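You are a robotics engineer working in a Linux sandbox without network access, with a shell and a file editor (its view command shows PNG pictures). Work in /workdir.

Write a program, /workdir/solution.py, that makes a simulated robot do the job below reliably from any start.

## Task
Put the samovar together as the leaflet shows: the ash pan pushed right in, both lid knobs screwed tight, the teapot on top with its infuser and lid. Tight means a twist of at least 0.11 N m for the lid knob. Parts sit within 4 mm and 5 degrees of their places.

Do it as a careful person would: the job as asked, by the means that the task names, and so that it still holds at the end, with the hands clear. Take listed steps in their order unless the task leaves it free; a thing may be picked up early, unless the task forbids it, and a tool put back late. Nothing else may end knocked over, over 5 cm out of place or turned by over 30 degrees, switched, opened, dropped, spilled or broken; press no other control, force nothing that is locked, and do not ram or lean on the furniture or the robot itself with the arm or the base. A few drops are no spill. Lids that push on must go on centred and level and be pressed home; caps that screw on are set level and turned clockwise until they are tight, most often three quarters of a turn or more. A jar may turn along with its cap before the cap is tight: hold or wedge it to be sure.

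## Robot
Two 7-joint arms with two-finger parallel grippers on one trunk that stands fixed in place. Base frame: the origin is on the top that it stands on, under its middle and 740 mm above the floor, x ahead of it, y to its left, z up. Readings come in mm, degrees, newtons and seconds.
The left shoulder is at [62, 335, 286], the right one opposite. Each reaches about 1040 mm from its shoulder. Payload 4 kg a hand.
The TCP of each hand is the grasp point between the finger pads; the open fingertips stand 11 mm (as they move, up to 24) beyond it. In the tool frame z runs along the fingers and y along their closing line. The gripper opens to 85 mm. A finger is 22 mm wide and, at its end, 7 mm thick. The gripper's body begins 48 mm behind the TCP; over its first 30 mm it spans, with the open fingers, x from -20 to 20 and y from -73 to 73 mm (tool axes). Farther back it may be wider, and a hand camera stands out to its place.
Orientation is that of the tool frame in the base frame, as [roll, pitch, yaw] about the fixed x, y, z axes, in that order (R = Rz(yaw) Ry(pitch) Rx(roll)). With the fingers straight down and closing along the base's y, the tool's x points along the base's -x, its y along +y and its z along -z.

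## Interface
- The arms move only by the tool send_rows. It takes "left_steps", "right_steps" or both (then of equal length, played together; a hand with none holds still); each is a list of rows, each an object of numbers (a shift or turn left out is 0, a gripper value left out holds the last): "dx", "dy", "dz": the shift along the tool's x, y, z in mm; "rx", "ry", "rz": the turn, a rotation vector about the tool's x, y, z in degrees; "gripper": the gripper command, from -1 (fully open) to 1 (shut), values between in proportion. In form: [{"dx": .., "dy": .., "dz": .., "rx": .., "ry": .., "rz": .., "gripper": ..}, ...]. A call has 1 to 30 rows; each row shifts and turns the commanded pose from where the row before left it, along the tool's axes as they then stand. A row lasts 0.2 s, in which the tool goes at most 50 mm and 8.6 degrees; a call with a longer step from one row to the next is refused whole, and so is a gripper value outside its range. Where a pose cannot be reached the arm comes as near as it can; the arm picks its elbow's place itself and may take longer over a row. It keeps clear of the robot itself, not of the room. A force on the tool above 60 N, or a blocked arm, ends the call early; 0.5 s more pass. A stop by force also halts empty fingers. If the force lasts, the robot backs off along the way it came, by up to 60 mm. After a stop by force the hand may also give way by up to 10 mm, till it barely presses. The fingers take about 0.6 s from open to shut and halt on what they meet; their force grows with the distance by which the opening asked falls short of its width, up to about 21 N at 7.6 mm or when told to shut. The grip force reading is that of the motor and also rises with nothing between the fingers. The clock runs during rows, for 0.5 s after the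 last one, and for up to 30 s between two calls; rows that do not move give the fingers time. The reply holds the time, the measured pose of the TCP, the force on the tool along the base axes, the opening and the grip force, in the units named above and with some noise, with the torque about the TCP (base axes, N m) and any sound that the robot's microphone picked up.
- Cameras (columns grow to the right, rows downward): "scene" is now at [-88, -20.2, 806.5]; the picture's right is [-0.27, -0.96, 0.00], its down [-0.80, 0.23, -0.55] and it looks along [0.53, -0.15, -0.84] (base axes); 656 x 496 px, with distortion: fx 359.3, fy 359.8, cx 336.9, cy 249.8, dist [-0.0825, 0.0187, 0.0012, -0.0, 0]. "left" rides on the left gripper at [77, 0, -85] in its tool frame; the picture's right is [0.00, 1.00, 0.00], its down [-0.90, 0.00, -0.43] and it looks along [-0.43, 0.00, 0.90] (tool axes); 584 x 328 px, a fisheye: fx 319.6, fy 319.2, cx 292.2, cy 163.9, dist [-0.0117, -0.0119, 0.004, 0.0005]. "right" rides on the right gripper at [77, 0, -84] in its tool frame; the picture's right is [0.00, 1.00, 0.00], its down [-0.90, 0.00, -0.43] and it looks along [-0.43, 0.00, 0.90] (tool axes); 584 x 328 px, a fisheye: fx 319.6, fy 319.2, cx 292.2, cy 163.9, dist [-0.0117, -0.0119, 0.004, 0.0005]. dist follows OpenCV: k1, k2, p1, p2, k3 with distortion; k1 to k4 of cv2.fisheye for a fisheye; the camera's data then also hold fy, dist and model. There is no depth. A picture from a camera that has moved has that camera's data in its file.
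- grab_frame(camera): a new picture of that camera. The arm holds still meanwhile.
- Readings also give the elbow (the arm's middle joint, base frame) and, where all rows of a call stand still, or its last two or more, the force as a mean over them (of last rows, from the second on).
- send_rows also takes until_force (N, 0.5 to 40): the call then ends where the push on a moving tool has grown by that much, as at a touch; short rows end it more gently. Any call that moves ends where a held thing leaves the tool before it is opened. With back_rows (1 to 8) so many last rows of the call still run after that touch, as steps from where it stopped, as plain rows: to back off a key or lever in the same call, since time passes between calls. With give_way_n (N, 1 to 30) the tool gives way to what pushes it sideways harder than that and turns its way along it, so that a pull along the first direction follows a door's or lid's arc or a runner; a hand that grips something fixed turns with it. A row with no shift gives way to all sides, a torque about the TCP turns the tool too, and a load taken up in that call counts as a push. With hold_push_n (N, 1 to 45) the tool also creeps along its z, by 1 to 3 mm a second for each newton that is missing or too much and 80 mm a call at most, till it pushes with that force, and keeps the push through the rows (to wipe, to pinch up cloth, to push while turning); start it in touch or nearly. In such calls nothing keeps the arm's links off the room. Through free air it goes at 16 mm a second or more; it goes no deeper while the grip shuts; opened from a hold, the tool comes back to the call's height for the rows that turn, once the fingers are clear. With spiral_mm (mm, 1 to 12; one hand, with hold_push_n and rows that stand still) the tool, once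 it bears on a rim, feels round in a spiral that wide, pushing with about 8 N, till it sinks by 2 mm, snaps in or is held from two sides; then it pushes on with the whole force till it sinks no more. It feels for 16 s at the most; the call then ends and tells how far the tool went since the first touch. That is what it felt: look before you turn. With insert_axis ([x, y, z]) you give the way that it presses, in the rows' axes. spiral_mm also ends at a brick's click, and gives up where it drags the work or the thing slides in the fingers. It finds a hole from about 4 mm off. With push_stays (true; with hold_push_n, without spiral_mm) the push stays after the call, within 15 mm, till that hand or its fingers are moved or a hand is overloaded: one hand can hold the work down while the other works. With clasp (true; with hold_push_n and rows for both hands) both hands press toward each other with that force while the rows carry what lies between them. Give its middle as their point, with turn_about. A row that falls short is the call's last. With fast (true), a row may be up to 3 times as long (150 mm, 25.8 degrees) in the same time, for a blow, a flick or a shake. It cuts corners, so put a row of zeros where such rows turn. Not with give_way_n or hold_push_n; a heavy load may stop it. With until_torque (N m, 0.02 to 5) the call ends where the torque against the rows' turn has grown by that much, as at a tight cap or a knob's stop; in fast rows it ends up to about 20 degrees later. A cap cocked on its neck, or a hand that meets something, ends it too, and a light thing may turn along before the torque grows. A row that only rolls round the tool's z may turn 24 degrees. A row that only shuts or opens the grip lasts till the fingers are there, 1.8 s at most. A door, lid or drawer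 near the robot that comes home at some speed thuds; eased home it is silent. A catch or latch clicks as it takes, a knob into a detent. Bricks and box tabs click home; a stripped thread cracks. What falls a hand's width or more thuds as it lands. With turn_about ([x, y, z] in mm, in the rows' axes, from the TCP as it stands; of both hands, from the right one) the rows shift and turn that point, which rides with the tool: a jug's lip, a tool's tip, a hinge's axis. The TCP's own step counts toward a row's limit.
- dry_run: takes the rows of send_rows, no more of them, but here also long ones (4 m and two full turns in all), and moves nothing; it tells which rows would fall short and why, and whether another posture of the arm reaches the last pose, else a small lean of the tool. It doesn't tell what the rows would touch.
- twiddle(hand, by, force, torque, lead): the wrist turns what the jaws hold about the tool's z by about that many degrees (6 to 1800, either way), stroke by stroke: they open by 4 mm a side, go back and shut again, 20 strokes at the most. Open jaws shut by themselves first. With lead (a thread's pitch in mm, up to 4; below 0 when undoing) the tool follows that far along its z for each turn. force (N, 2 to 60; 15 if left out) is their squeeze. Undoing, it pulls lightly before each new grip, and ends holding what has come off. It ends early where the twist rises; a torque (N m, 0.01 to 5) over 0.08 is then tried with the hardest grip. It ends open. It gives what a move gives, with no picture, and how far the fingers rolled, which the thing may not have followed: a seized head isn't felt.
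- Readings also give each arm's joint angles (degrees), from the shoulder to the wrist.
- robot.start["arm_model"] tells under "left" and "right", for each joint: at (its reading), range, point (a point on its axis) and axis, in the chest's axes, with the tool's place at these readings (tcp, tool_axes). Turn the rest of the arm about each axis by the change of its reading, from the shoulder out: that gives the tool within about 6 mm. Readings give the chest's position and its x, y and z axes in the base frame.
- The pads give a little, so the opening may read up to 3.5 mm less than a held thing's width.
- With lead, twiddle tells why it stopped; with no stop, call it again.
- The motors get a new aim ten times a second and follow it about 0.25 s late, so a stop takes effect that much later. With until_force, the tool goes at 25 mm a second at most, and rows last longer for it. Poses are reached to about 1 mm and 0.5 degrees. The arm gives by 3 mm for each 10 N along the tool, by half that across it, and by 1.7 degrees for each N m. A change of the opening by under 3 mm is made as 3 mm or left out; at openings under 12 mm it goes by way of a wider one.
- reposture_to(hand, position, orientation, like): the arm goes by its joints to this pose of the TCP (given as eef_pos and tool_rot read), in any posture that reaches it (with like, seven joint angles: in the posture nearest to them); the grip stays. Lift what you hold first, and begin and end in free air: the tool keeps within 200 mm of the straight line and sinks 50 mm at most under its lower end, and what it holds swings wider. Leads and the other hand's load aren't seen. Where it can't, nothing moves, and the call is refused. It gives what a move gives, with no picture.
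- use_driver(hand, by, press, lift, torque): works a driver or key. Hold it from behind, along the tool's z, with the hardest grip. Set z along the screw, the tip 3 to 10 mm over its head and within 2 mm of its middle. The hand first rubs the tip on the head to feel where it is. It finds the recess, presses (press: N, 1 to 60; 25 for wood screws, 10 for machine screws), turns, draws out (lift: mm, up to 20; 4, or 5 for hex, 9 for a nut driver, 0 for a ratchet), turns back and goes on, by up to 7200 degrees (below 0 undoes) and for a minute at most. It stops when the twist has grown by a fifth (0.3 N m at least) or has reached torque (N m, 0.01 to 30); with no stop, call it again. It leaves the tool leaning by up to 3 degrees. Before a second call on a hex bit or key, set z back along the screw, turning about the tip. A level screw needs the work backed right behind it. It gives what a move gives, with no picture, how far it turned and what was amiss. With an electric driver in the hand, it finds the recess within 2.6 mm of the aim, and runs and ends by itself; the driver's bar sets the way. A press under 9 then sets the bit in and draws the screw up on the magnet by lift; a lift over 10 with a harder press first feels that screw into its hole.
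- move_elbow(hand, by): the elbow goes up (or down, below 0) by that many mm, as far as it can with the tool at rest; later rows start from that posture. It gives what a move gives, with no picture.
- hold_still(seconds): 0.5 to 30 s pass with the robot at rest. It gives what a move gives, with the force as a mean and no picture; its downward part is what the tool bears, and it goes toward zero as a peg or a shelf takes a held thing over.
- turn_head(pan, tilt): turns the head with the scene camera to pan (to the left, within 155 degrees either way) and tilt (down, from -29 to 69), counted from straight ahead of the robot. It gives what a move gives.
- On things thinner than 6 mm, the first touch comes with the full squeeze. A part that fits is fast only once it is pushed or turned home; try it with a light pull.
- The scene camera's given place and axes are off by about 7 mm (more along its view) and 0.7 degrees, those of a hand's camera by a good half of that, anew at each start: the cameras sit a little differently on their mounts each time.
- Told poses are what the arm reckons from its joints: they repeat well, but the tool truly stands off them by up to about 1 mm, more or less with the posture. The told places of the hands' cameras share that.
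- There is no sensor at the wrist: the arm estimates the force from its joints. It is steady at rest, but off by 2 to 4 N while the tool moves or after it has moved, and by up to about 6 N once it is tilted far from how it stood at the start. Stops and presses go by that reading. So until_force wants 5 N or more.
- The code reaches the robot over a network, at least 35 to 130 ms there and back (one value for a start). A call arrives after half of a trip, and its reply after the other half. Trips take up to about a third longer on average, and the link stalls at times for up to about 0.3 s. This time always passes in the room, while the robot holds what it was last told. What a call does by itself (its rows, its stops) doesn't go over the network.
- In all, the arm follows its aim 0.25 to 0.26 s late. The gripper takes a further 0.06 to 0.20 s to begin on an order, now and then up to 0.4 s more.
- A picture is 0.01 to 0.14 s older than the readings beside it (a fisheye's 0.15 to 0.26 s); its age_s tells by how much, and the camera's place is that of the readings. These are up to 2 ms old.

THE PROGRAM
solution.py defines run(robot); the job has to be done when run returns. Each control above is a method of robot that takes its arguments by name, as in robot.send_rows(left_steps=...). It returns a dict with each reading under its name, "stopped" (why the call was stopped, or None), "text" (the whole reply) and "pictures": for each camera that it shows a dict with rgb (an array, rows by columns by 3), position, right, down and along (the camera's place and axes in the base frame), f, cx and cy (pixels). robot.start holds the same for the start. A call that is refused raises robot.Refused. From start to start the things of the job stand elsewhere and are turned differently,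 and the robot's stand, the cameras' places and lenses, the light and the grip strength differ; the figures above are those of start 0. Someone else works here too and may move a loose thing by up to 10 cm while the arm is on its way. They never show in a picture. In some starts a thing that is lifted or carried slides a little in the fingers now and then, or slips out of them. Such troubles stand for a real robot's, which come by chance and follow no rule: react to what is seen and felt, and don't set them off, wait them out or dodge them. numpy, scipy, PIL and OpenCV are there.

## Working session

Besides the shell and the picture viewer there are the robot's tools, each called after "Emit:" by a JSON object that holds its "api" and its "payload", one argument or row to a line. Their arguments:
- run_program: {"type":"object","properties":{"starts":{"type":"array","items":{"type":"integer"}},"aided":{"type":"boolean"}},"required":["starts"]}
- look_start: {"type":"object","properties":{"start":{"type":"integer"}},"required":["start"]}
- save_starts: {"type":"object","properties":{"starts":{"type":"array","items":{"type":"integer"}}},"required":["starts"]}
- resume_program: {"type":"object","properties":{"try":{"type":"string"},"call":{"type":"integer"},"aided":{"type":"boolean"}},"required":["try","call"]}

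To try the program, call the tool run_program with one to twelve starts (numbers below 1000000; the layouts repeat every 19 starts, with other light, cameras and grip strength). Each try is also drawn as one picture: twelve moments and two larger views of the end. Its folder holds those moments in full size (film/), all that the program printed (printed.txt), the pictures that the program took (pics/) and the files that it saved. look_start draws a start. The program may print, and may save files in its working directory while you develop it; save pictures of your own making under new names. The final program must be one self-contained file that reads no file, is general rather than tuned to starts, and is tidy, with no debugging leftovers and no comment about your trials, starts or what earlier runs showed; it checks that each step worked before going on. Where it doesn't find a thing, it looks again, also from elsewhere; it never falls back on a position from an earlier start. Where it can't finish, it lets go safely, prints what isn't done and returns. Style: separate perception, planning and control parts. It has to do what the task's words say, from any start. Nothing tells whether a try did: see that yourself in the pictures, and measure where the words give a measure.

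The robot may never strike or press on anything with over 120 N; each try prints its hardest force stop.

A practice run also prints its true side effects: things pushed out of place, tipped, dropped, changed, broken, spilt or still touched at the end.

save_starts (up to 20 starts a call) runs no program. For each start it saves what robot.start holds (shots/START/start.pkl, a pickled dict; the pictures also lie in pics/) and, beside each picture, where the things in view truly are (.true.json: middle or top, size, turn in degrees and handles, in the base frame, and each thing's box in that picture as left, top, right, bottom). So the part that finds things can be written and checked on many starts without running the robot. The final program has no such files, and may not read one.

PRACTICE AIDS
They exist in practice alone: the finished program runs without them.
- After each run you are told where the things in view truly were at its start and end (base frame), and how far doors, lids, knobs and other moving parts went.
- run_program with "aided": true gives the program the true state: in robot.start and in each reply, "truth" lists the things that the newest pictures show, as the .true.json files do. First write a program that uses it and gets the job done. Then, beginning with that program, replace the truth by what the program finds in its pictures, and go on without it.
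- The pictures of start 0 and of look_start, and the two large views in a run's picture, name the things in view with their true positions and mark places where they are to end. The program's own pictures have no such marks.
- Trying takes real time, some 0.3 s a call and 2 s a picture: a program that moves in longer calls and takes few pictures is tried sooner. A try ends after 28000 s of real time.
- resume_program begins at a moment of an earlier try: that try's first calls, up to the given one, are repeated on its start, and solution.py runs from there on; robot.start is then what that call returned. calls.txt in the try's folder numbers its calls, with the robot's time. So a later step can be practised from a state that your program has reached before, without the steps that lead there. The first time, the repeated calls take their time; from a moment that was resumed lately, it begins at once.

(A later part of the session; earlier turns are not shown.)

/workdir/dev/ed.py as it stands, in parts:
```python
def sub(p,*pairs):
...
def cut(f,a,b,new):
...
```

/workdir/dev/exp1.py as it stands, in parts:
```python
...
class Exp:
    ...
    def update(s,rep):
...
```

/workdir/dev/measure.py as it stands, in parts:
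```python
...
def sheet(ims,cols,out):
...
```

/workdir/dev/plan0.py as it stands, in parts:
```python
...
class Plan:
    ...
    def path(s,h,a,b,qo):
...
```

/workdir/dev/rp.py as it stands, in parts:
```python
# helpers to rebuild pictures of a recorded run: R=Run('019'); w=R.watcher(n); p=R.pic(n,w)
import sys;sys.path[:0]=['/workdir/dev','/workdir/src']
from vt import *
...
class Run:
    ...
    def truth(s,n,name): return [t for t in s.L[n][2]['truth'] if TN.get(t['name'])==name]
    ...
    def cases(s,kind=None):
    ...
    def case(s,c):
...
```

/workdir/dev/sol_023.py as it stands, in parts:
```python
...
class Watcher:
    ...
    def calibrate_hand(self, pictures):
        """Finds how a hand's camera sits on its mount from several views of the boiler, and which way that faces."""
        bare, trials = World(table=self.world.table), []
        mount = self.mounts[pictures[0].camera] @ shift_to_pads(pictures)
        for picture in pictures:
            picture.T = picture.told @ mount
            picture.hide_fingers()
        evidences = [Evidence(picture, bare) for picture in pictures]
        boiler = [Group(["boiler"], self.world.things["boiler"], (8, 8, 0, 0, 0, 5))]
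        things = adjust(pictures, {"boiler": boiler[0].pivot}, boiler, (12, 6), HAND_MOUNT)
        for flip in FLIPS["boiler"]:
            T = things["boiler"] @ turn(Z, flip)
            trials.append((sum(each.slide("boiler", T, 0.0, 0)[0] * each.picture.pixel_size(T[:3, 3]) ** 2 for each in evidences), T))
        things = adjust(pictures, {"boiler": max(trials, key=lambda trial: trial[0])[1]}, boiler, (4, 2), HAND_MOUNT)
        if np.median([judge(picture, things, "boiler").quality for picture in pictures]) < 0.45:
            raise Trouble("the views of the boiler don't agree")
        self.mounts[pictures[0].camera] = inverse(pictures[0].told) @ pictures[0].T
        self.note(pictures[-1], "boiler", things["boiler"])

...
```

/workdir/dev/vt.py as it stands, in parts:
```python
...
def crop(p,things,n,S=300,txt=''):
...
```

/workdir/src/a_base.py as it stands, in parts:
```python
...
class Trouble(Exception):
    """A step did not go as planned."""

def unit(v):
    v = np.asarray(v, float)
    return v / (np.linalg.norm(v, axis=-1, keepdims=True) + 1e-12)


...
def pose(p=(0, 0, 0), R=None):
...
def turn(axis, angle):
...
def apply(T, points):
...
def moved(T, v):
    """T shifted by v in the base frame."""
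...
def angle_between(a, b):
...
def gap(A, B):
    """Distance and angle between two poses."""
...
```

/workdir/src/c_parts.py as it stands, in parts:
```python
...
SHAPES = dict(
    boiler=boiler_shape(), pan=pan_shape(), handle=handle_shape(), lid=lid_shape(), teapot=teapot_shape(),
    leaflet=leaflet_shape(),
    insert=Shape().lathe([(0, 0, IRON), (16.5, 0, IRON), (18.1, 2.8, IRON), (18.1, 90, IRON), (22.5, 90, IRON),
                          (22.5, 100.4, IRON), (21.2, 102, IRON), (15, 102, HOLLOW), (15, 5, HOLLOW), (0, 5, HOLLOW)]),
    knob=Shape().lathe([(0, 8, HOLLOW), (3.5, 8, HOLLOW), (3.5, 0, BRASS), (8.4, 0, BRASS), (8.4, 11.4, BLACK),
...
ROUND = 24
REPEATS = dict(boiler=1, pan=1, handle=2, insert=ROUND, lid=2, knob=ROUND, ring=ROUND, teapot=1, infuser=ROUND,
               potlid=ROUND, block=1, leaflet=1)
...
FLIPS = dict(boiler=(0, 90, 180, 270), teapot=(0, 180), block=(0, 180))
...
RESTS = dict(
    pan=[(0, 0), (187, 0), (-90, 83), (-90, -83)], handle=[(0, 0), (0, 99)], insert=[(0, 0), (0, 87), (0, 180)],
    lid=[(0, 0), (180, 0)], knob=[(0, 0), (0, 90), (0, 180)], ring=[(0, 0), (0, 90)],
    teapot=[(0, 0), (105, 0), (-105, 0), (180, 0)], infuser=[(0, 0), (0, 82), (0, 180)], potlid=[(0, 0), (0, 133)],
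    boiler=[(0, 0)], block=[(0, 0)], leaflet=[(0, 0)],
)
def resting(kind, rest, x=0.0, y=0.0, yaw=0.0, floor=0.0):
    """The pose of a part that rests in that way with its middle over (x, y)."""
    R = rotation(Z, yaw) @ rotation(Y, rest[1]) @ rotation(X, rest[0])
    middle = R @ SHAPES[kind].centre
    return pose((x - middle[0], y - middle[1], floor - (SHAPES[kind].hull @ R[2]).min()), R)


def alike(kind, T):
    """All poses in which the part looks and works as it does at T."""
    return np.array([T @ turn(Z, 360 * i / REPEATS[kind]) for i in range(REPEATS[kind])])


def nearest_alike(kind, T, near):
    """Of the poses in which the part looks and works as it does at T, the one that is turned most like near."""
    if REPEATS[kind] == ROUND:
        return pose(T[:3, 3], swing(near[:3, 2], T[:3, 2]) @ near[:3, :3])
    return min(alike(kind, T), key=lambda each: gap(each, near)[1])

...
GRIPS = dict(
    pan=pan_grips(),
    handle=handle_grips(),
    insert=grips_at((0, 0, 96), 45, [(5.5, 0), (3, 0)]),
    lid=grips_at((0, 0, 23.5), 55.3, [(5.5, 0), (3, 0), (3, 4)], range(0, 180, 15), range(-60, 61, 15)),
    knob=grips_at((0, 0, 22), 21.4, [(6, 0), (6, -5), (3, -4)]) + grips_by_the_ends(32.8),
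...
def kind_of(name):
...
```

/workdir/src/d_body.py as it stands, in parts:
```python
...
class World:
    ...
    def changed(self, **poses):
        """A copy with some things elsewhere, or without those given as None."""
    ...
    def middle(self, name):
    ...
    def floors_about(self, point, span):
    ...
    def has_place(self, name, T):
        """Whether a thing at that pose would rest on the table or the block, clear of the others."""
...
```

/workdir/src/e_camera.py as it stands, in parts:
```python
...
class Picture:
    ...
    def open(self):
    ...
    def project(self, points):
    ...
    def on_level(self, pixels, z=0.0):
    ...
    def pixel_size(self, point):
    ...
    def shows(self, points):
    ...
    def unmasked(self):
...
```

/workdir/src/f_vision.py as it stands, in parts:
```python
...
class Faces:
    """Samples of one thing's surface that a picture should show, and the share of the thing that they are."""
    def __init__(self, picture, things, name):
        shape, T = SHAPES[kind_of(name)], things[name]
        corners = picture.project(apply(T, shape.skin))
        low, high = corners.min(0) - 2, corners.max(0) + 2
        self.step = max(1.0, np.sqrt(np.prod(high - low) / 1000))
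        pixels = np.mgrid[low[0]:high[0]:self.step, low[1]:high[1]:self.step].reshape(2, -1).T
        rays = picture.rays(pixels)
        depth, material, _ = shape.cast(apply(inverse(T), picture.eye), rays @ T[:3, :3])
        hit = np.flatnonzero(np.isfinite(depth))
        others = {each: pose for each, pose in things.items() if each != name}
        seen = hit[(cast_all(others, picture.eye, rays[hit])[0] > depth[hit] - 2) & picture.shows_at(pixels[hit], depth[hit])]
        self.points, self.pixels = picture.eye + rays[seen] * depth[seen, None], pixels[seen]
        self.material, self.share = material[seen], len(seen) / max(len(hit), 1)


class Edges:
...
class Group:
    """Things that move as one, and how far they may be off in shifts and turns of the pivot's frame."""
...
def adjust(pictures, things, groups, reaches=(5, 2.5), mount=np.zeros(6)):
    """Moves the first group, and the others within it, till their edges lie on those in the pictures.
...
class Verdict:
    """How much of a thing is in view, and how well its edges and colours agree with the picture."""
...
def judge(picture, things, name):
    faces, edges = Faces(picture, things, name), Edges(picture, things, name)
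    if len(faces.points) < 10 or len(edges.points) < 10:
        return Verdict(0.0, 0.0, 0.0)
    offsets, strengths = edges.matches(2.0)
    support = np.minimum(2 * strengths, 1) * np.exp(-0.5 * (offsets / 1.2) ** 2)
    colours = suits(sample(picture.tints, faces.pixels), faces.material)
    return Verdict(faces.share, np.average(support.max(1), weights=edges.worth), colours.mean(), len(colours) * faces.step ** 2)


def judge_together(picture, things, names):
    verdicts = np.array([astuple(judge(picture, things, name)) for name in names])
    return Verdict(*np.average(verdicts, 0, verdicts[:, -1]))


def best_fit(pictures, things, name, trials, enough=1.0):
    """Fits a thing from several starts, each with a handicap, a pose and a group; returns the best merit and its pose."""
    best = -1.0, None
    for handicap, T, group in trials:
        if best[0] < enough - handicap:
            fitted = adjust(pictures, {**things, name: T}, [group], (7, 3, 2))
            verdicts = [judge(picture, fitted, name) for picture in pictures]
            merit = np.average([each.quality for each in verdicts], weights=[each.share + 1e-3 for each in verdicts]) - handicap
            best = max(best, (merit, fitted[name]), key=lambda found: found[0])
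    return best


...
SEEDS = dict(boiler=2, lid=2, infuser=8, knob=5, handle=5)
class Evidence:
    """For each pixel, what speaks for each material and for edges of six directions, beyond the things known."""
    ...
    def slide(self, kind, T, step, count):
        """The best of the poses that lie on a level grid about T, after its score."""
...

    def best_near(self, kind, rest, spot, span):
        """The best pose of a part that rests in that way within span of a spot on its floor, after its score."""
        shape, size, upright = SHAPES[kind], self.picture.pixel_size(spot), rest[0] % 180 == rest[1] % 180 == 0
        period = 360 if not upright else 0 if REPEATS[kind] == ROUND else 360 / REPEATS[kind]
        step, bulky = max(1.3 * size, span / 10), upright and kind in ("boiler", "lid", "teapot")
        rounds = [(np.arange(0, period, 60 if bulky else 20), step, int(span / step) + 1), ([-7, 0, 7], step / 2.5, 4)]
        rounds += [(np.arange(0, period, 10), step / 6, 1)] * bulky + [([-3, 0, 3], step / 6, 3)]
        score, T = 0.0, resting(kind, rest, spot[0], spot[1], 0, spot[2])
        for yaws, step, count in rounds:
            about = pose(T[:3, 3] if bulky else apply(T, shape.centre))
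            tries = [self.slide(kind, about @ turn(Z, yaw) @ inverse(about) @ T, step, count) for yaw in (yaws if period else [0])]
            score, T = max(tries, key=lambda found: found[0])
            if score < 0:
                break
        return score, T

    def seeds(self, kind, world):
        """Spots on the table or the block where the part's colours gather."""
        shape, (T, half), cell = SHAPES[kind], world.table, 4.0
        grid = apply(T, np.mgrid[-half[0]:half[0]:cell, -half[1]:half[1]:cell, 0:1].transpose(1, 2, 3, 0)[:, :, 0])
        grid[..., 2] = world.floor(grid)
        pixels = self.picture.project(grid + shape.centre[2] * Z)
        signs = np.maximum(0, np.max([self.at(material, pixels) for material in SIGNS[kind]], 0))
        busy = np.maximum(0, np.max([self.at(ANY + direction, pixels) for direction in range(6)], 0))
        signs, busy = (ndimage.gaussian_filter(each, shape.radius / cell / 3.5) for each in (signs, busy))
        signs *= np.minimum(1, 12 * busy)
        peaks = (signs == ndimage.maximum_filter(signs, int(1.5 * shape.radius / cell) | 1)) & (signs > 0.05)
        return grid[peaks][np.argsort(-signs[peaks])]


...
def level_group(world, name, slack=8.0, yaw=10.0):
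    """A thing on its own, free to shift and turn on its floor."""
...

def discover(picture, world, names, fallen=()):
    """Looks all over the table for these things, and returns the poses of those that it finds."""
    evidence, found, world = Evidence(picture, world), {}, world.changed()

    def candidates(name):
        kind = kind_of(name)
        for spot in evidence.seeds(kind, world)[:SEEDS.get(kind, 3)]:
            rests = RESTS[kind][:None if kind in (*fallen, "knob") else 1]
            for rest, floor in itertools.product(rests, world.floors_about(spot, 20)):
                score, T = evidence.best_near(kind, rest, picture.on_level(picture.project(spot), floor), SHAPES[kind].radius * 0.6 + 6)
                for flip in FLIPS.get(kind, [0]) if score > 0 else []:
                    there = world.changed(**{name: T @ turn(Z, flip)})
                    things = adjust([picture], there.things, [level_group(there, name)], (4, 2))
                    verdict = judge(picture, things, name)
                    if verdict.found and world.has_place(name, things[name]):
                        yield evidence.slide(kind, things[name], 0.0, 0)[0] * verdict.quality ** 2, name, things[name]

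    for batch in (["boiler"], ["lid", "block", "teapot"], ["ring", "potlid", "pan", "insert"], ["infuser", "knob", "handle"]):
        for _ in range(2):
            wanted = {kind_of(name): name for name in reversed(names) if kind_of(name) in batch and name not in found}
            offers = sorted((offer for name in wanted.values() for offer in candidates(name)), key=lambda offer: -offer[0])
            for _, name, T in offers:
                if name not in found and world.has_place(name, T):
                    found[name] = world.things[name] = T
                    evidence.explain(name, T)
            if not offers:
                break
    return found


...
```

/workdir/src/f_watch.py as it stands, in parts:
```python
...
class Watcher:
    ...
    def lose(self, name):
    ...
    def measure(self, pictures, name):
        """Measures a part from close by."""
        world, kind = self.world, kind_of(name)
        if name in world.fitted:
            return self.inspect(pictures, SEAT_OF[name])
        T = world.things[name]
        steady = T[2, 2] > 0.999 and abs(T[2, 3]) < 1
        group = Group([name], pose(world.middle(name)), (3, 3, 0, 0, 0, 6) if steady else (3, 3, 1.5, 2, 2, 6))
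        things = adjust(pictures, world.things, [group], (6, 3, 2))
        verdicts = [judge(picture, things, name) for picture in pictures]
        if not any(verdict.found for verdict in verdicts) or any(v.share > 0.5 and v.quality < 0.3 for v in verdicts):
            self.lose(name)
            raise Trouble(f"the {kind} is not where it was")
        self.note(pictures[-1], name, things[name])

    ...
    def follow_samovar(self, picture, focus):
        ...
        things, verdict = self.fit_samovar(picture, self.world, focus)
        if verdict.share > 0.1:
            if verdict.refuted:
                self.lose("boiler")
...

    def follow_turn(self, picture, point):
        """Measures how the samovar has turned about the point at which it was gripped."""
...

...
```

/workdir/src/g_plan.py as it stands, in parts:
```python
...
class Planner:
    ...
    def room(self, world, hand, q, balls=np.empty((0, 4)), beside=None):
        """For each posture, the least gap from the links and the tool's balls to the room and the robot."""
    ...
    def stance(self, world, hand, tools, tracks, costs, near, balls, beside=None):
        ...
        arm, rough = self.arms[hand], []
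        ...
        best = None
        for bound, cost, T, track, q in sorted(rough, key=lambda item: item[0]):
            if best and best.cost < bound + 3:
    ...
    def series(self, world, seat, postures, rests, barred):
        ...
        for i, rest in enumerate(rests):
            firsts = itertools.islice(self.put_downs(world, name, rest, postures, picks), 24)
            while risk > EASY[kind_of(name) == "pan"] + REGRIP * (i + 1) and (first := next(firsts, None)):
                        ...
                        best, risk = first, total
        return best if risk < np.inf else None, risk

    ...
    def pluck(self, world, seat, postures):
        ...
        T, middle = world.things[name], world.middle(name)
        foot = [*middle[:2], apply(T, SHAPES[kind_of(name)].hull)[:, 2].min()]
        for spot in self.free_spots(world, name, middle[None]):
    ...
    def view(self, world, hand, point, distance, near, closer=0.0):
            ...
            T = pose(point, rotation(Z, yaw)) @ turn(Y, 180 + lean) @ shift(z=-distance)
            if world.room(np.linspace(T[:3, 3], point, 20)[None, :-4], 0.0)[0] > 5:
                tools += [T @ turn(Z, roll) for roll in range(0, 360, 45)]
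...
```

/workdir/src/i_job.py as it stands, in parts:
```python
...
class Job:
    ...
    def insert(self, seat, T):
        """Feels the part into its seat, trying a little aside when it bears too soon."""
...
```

```bash
cd /workdir; cat > /tmp/e.py <<'EOF'
import sys;sys.path.insert(0,'/workdir/dev')
from ed import *
sub('c_parts.py',
 ('''    middle = R @ SHAPES[kind].centre
    return pose((x - middle[0], y - middle[1], floor - (SHAPES[kind].hull @ R[2]).min()), R)
''','''    middle = R @ SHAPES[kind].centre
    return pose((x - middle[0], y - middle[1], floor - (SHAPES[kind].hull @ R[2]).min()), R)


def all_rests(kind):
    """Ways to rest that are spread evenly over all that a part can take when it leans on something."""
    if REPEATS[kind] == ROUND:
        return [(0, tilt) for tilt in range(20, 161, 28)]
    return [(137.5 * i, np.degrees(np.arcsin(s))) for i, s in enumerate(np.linspace(0.97, -0.97, 40)[:40 // REPEATS[kind]])]


def lowest(kind, T):
    return apply(T, SHAPES[kind].hull)[:, 2].min()
'''))
sub('g_plan.py',
 ("apply(T, SHAPES[kind_of(name)].hull)[:, 2].min()]","lowest(kind_of(name), T)]"),
 ("world.room(np.linspace(T[:3, 3], point, 20)[None, :-4], 0.0)[0] > 5","world.room(np.linspace(T[:3, 3], point - 55 * T[:3, 2], 16)[None], 0.0)[0] > 5"))
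sub('f_vision.py',
 ('''    verdicts = np.array([astuple(judge(picture, things, name)) for name in names])
    return Verdict(*np.average(verdicts, 0, verdicts[:, -1]))
''','''    verdicts = np.array([astuple(judge(picture, things, name)) for name in names])
    alone = {name: things[name] for name in names}
    whole = sum(Faces(picture.unmasked(), alone, name).area for name in names)
    area = verdicts[:, 3]
    return Verdict(area.sum() / (whole + 1), *np.average(verdicts[:, 1:3], 0, area), area.sum())
'''),
 ("len(seen) / max(len(hit), 1)\n","len(seen) / max(len(hit), 1)\n        self.area = len(seen) * self.step ** 2\n"),
 ("colours.mean(), len(colours) * faces.step ** 2)","colours.mean(), faces.area)"),
 ('''    def seeds(self, kind, world):''','''    def grounded(self, kind, T, floor):
        """The pose moved along the line of sight till the part touches that floor."""
        ray = apply(T, SHAPES[kind].centre) - self.picture.eye
        return moved(T, ray * (floor - lowest(kind, T)) / ray[2])

    def tip_to_fit(self, kind, T, floor):
        """Tips a part this way and that for as long as its score grows; returns the score and the pose."""
        best, centre, size = (-np.inf, T), pose(SHAPES[kind].centre), self.picture.pixel_size(T[:3, 3])
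        for angle in (12, 12, 8, 8, 5, 3):
            tipped = [best[1] @ centre @ turn(axis, sense * angle) @ inverse(centre) for axis in (X, Y, Z) for sense in (1, -1)]
            best = max([best] + [self.slide(kind, self.grounded(kind, each, floor), size, 4) for each in tipped], key=first)
        return best

    def seeds(self, kind, world):'''))
cut('f_vision.py','def discover(','    for batch in (','''def resting_poses(evidence, world, name, spot, rests):
    """Yields the poses that fit best for a thing that rests near a spot in one of these ways."""
    kind, picture = kind_of(name), evidence.picture
    for rest, floor in itertools.product(rests, world.floors_about(spot, 20)):
        score, T = evidence.best_near(kind, rest, picture.on_level(picture.project(spot), floor))
        for flip in FLIPS.get(kind, [0]) if score > 0 else []:
            there = world.changed(**{name: T @ turn(Z, flip)})
            yield adjust([picture], there.things, [level_group(there, name)], (4, 2))[name]


def leaning_poses(evidence, world, name, spot):
    """Yields the poses that fit best for a part that lies anyhow near a spot."""
    kind = kind_of(name)
    rough = sorted((evidence.best_near(kind, rest, spot) for rest in RESTS[kind] + all_rests(kind)), key=first)[-6:]
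    for _, T in sorted((evidence.tip_to_fit(kind, T, spot[2]) for score, T in rough if score > 0), key=first)[-3:]:
        there = world.changed(**{name: T})
        yield adjust([evidence.picture], there.things, [Group([name], pose(there.middle(name)), (3, 3, 0.5, 4, 4, 4))], (5, 3, 2))[name]


def discover(picture, world, names, fallen=()):
    """Looks all over the table for these things, and returns the poses of those that it finds."""
    evidence, found, world = Evidence(picture, world), {}, world.changed()

    def appraise(name, poses, handicap=0.0):
        for T in poses:
            verdict = judge(picture, {**world.things, name: T}, name)
            verdict.edges -= handicap
            if verdict.found and world.has_place(name, T):
                yield verdict.quality, T

    def candidates(name):
        kind, offers = kind_of(name), []
        spots = evidence.seeds(kind, world)[:SEEDS.get(kind, 3)]
        for spot in spots:
            offers += appraise(name, resting_poses(evidence, world, name, spot, RESTS[kind][:None if kind in (*fallen, "knob") else 1]))
        for spot in spots[:2] if kind in fallen and kind in GRIPS and picture.camera != "scene" else ():
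            if all(quality < 0.72 for quality, _ in offers):
                offers += appraise(name, leaning_poses(evidence, world, name, spot), 0.08)
        return [(evidence.slide(kind, T, 0.0, 0)[0] * quality ** 2, name, T) for quality, T in offers]

''')
sub('f_vision.py',('''    def best_near(self, kind, rest, spot, span):
        """The best pose of a part that rests in that way within span of a spot on its floor, after its score."""
''','''    def best_near(self, kind, rest, spot):
        """The best pose of a part that rests in that way near a spot on its floor, after its score."""
'''),("        step, bulky = max","        span = 0.6 * shape.radius + 6\n        step, bulky = max"))
import re,glob
for f in glob.glob('/workdir/src/f_*.py'):
    s=open(f).read();s=s.replace("key=lambda found: found[0]","key=first").replace("key=lambda trial: trial[0]","key=first").replace("key=lambda offer: -offer[0]","key=first, reverse=True");open(f,'w').write(s)
sub('a_base.py',("def unit(v):","def first(items):\n    return items[0]\n\n\ndef unit(v):"))
s=open('/workdir/src/g_plan.py').read()
s=s.replace("key=lambda item: item[0]","key=FIRST__")
i=s.index("            firsts = ");j=s.index("        return best if risk")
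s=s[:i]+re.sub(r'\bfirst(s?)\b',r'plan\1',s[i:j])+s[j:];open('/workdir/src/g_plan.py','w').write(s.replace("FIRST__","first"))
cut('f_watch.py','        if verdict.share > 0.1:','    def follow_turn','''        if verdict.share > 0.2 and verdict.refuted:
            self.lose("boiler")
            raise Trouble("the samovar is not where it was")
        if verdict.share > 0.2 or (verdict.edges > 0.5 and gap(things["boiler"], self.world.things["boiler"])[0] < 3):
            self.world.things.update(things)

''')
sub('f_watch.py',("(3, 3, 1.5, 2, 2, 6))","(3, 3, 1.5, 3, 3, 6))"))
EOF
python3 /tmp/e.py; grep -n "first" src/b_shape.py src/e_camera.py | head; sed -n '/def unmasked/,/def balance/p' src/e_camera.py | head -30; cat > /tmp/t.py <<'EOF'
from rp import *
ims=[]
for run,name,lo,hi in (('025_start145','pan',130,166),('025_start149','lid',221,240),('025_start139','teapot',494,505)):
    R=Run(run);k=0
    for c in R.cases('review'):
        n=c[1][0]
        if lo<=n<=hi and R.L[n][1]['camera']!='scene' and k<5:
            w,ps,a=R.case(c);p=ps[0];t=R.truth(n,name)
            if not t or not p.shows(np.array([t[0]['centre']]))[0]: continue
            k+=1;t0=time.time();f=discover(p,w.world.changed(**{name:None}),[name],[name])
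            if f:
                th={**w.world.things,**f};v=judge(p,th,name);ims.append(crop(p,th,name,200,str(n)))
                print(n,name,(apply(f[name],SHAPES[name].centre)-t[0]['centre']).round(1),round(angle_between(f[name][:3,2],Z)),t[0]['tilt'],'%.2f %.2f %.0fs'%(v.share,v.quality,time.time()-t0))
            else:
                print(n,name,'none %.0fs'%(time.time()-t0));ims.append(crop(p,{name:resting(name,(0,0),*t[0]['centre'][:2])},name,200,'%d none'%n))
sheet(ims,6)
EOF
dev/py /tmp/t.py
```

```text
src/b_shape.py:101:        """Distance, material and normal of the first surface that each ray meets."""
src/b_shape.py:110:                    first = t < depth[near]
src/b_shape.py:111:                    at = near[first]
src/b_shape.py:112:                    depth[at], material[at], normal[at] = t[first], pieces[index[first], -1], n[first]
src/b_shape.py:123:        t, index = first_hit(np.where((both > 0) & ((height - h0) * (height - h1) <= 0), both, np.inf).min(0))
src/b_shape.py:131:        t, index = first_hit(np.where((t > 0) & (square >= r0 ** 2) & (square <= r1 ** 2), t, np.inf))
src/b_shape.py:140:        t, index = first_hit(np.where((t > 0) & (t < leave.min(2)), t, np.inf))
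src/b_shape.py:157:def first_hit(t):
src/e_camera.py:115:    """Distance, material, normal and owner of the first surface that each ray meets."""
src/e_camera.py:120:        first = d < depth
    def unmasked(self):
        twin = copy.copy(self)
        twin.range = np.full_like(self.range, FAR)
        return twin

    def balance(self, world, white=None):Traceback (most recent call last):
  File "/tmp/t.py", line 10, in <module>
    k+=1;t0=time.time();f=discover(p,w.world.changed(**{name:None}),[name],[name])
                          ~~~~~~~~^^^^^^^^^^^^^^^^^^^^^^^^^^^^^^^^^^^^^^^^^^^^^^^^
  File "/workdir/src/f_vision.py", line 370, in discover
    offers = sorted((offer for name in wanted.values() for offer in candidates(name)), key=first, reverse=True)
  File "/workdir/src/f_vision.py", line 370, in <genexpr>
    offers = sorted((offer for name in wanted.values() for offer in candidates(name)), key=first, reverse=True)
                                                                    ~~~~~~~~~~^^^^^^
  File "/workdir/src/f_vision.py", line 364, in candidates
    offers += appraise(name, leaning_poses(evidence, world, name, spot), 0.08)
  File "/workdir/src/f_vision.py", line 351, in appraise
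    for T in poses:
             ^^^^^
  File "/workdir/src/f_vision.py", line 340, in leaning_poses
    rough = sorted((evidence.best_near(kind, rest, spot) for rest in RESTS[kind] + all_rests(kind)), key=first)[-6:]
            ~~~~~~^^^^^^^^^^^^^^^^^^^^^^^^^^^^^^^^^^^^^^^^^^^^^^^^^^^^^^^^^^^^^^^^^^^^^^^^^^^^^^^^^^^^^^^^^^^^^
  File "/workdir/src/f_vision.py", line 340, in <genexpr>
    rough = sorted((evidence.best_near(kind, rest, spot) for rest in RESTS[kind] + all_rests(kind)), key=first)[-6:]
                    ~~~~~~~~~~~~~~~~~~^^^^^^^^^^^^^^^^^^
  File "/workdir/src/f_vision.py", line 277, in best_near
    rounds += [(np.arange(0, period, 10), step / 6, 1)] * bulky + [([-3, 0, 3], step / 6, 3)]
              ~~~~~~~~~~~~~~~~~~~~~~~~~~~~~~~~~~~~~~~~~~^~~~~~~
TypeError: can't multiply sequence by non-int of type 'numpy.bool'
```

View /tmp/m.png

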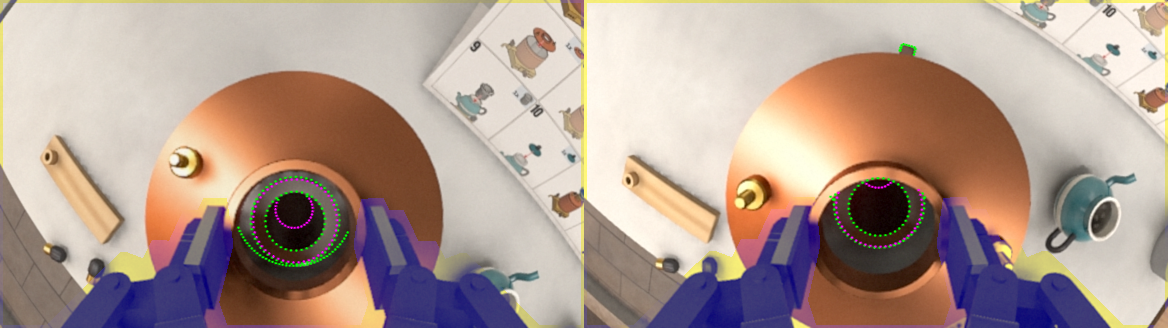

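```bash
cd /workdir && wc -l src/* && cat src/a_base.py src/b_shape.py
```

```text
      0 src/__pycache__
    109 src/a_base.py
    158 src/b_shape.py
    267 src/c_parts.py
    209 src/d_body.py
    219 src/e_camera.py
    406 src/f_vision.py
    245 src/f_watch.py
    397 src/g_plan.py
     94 src/h_control.py
    605 src/i_job.py
   2709 totalwc: src/__pycache__: Is a directory
```

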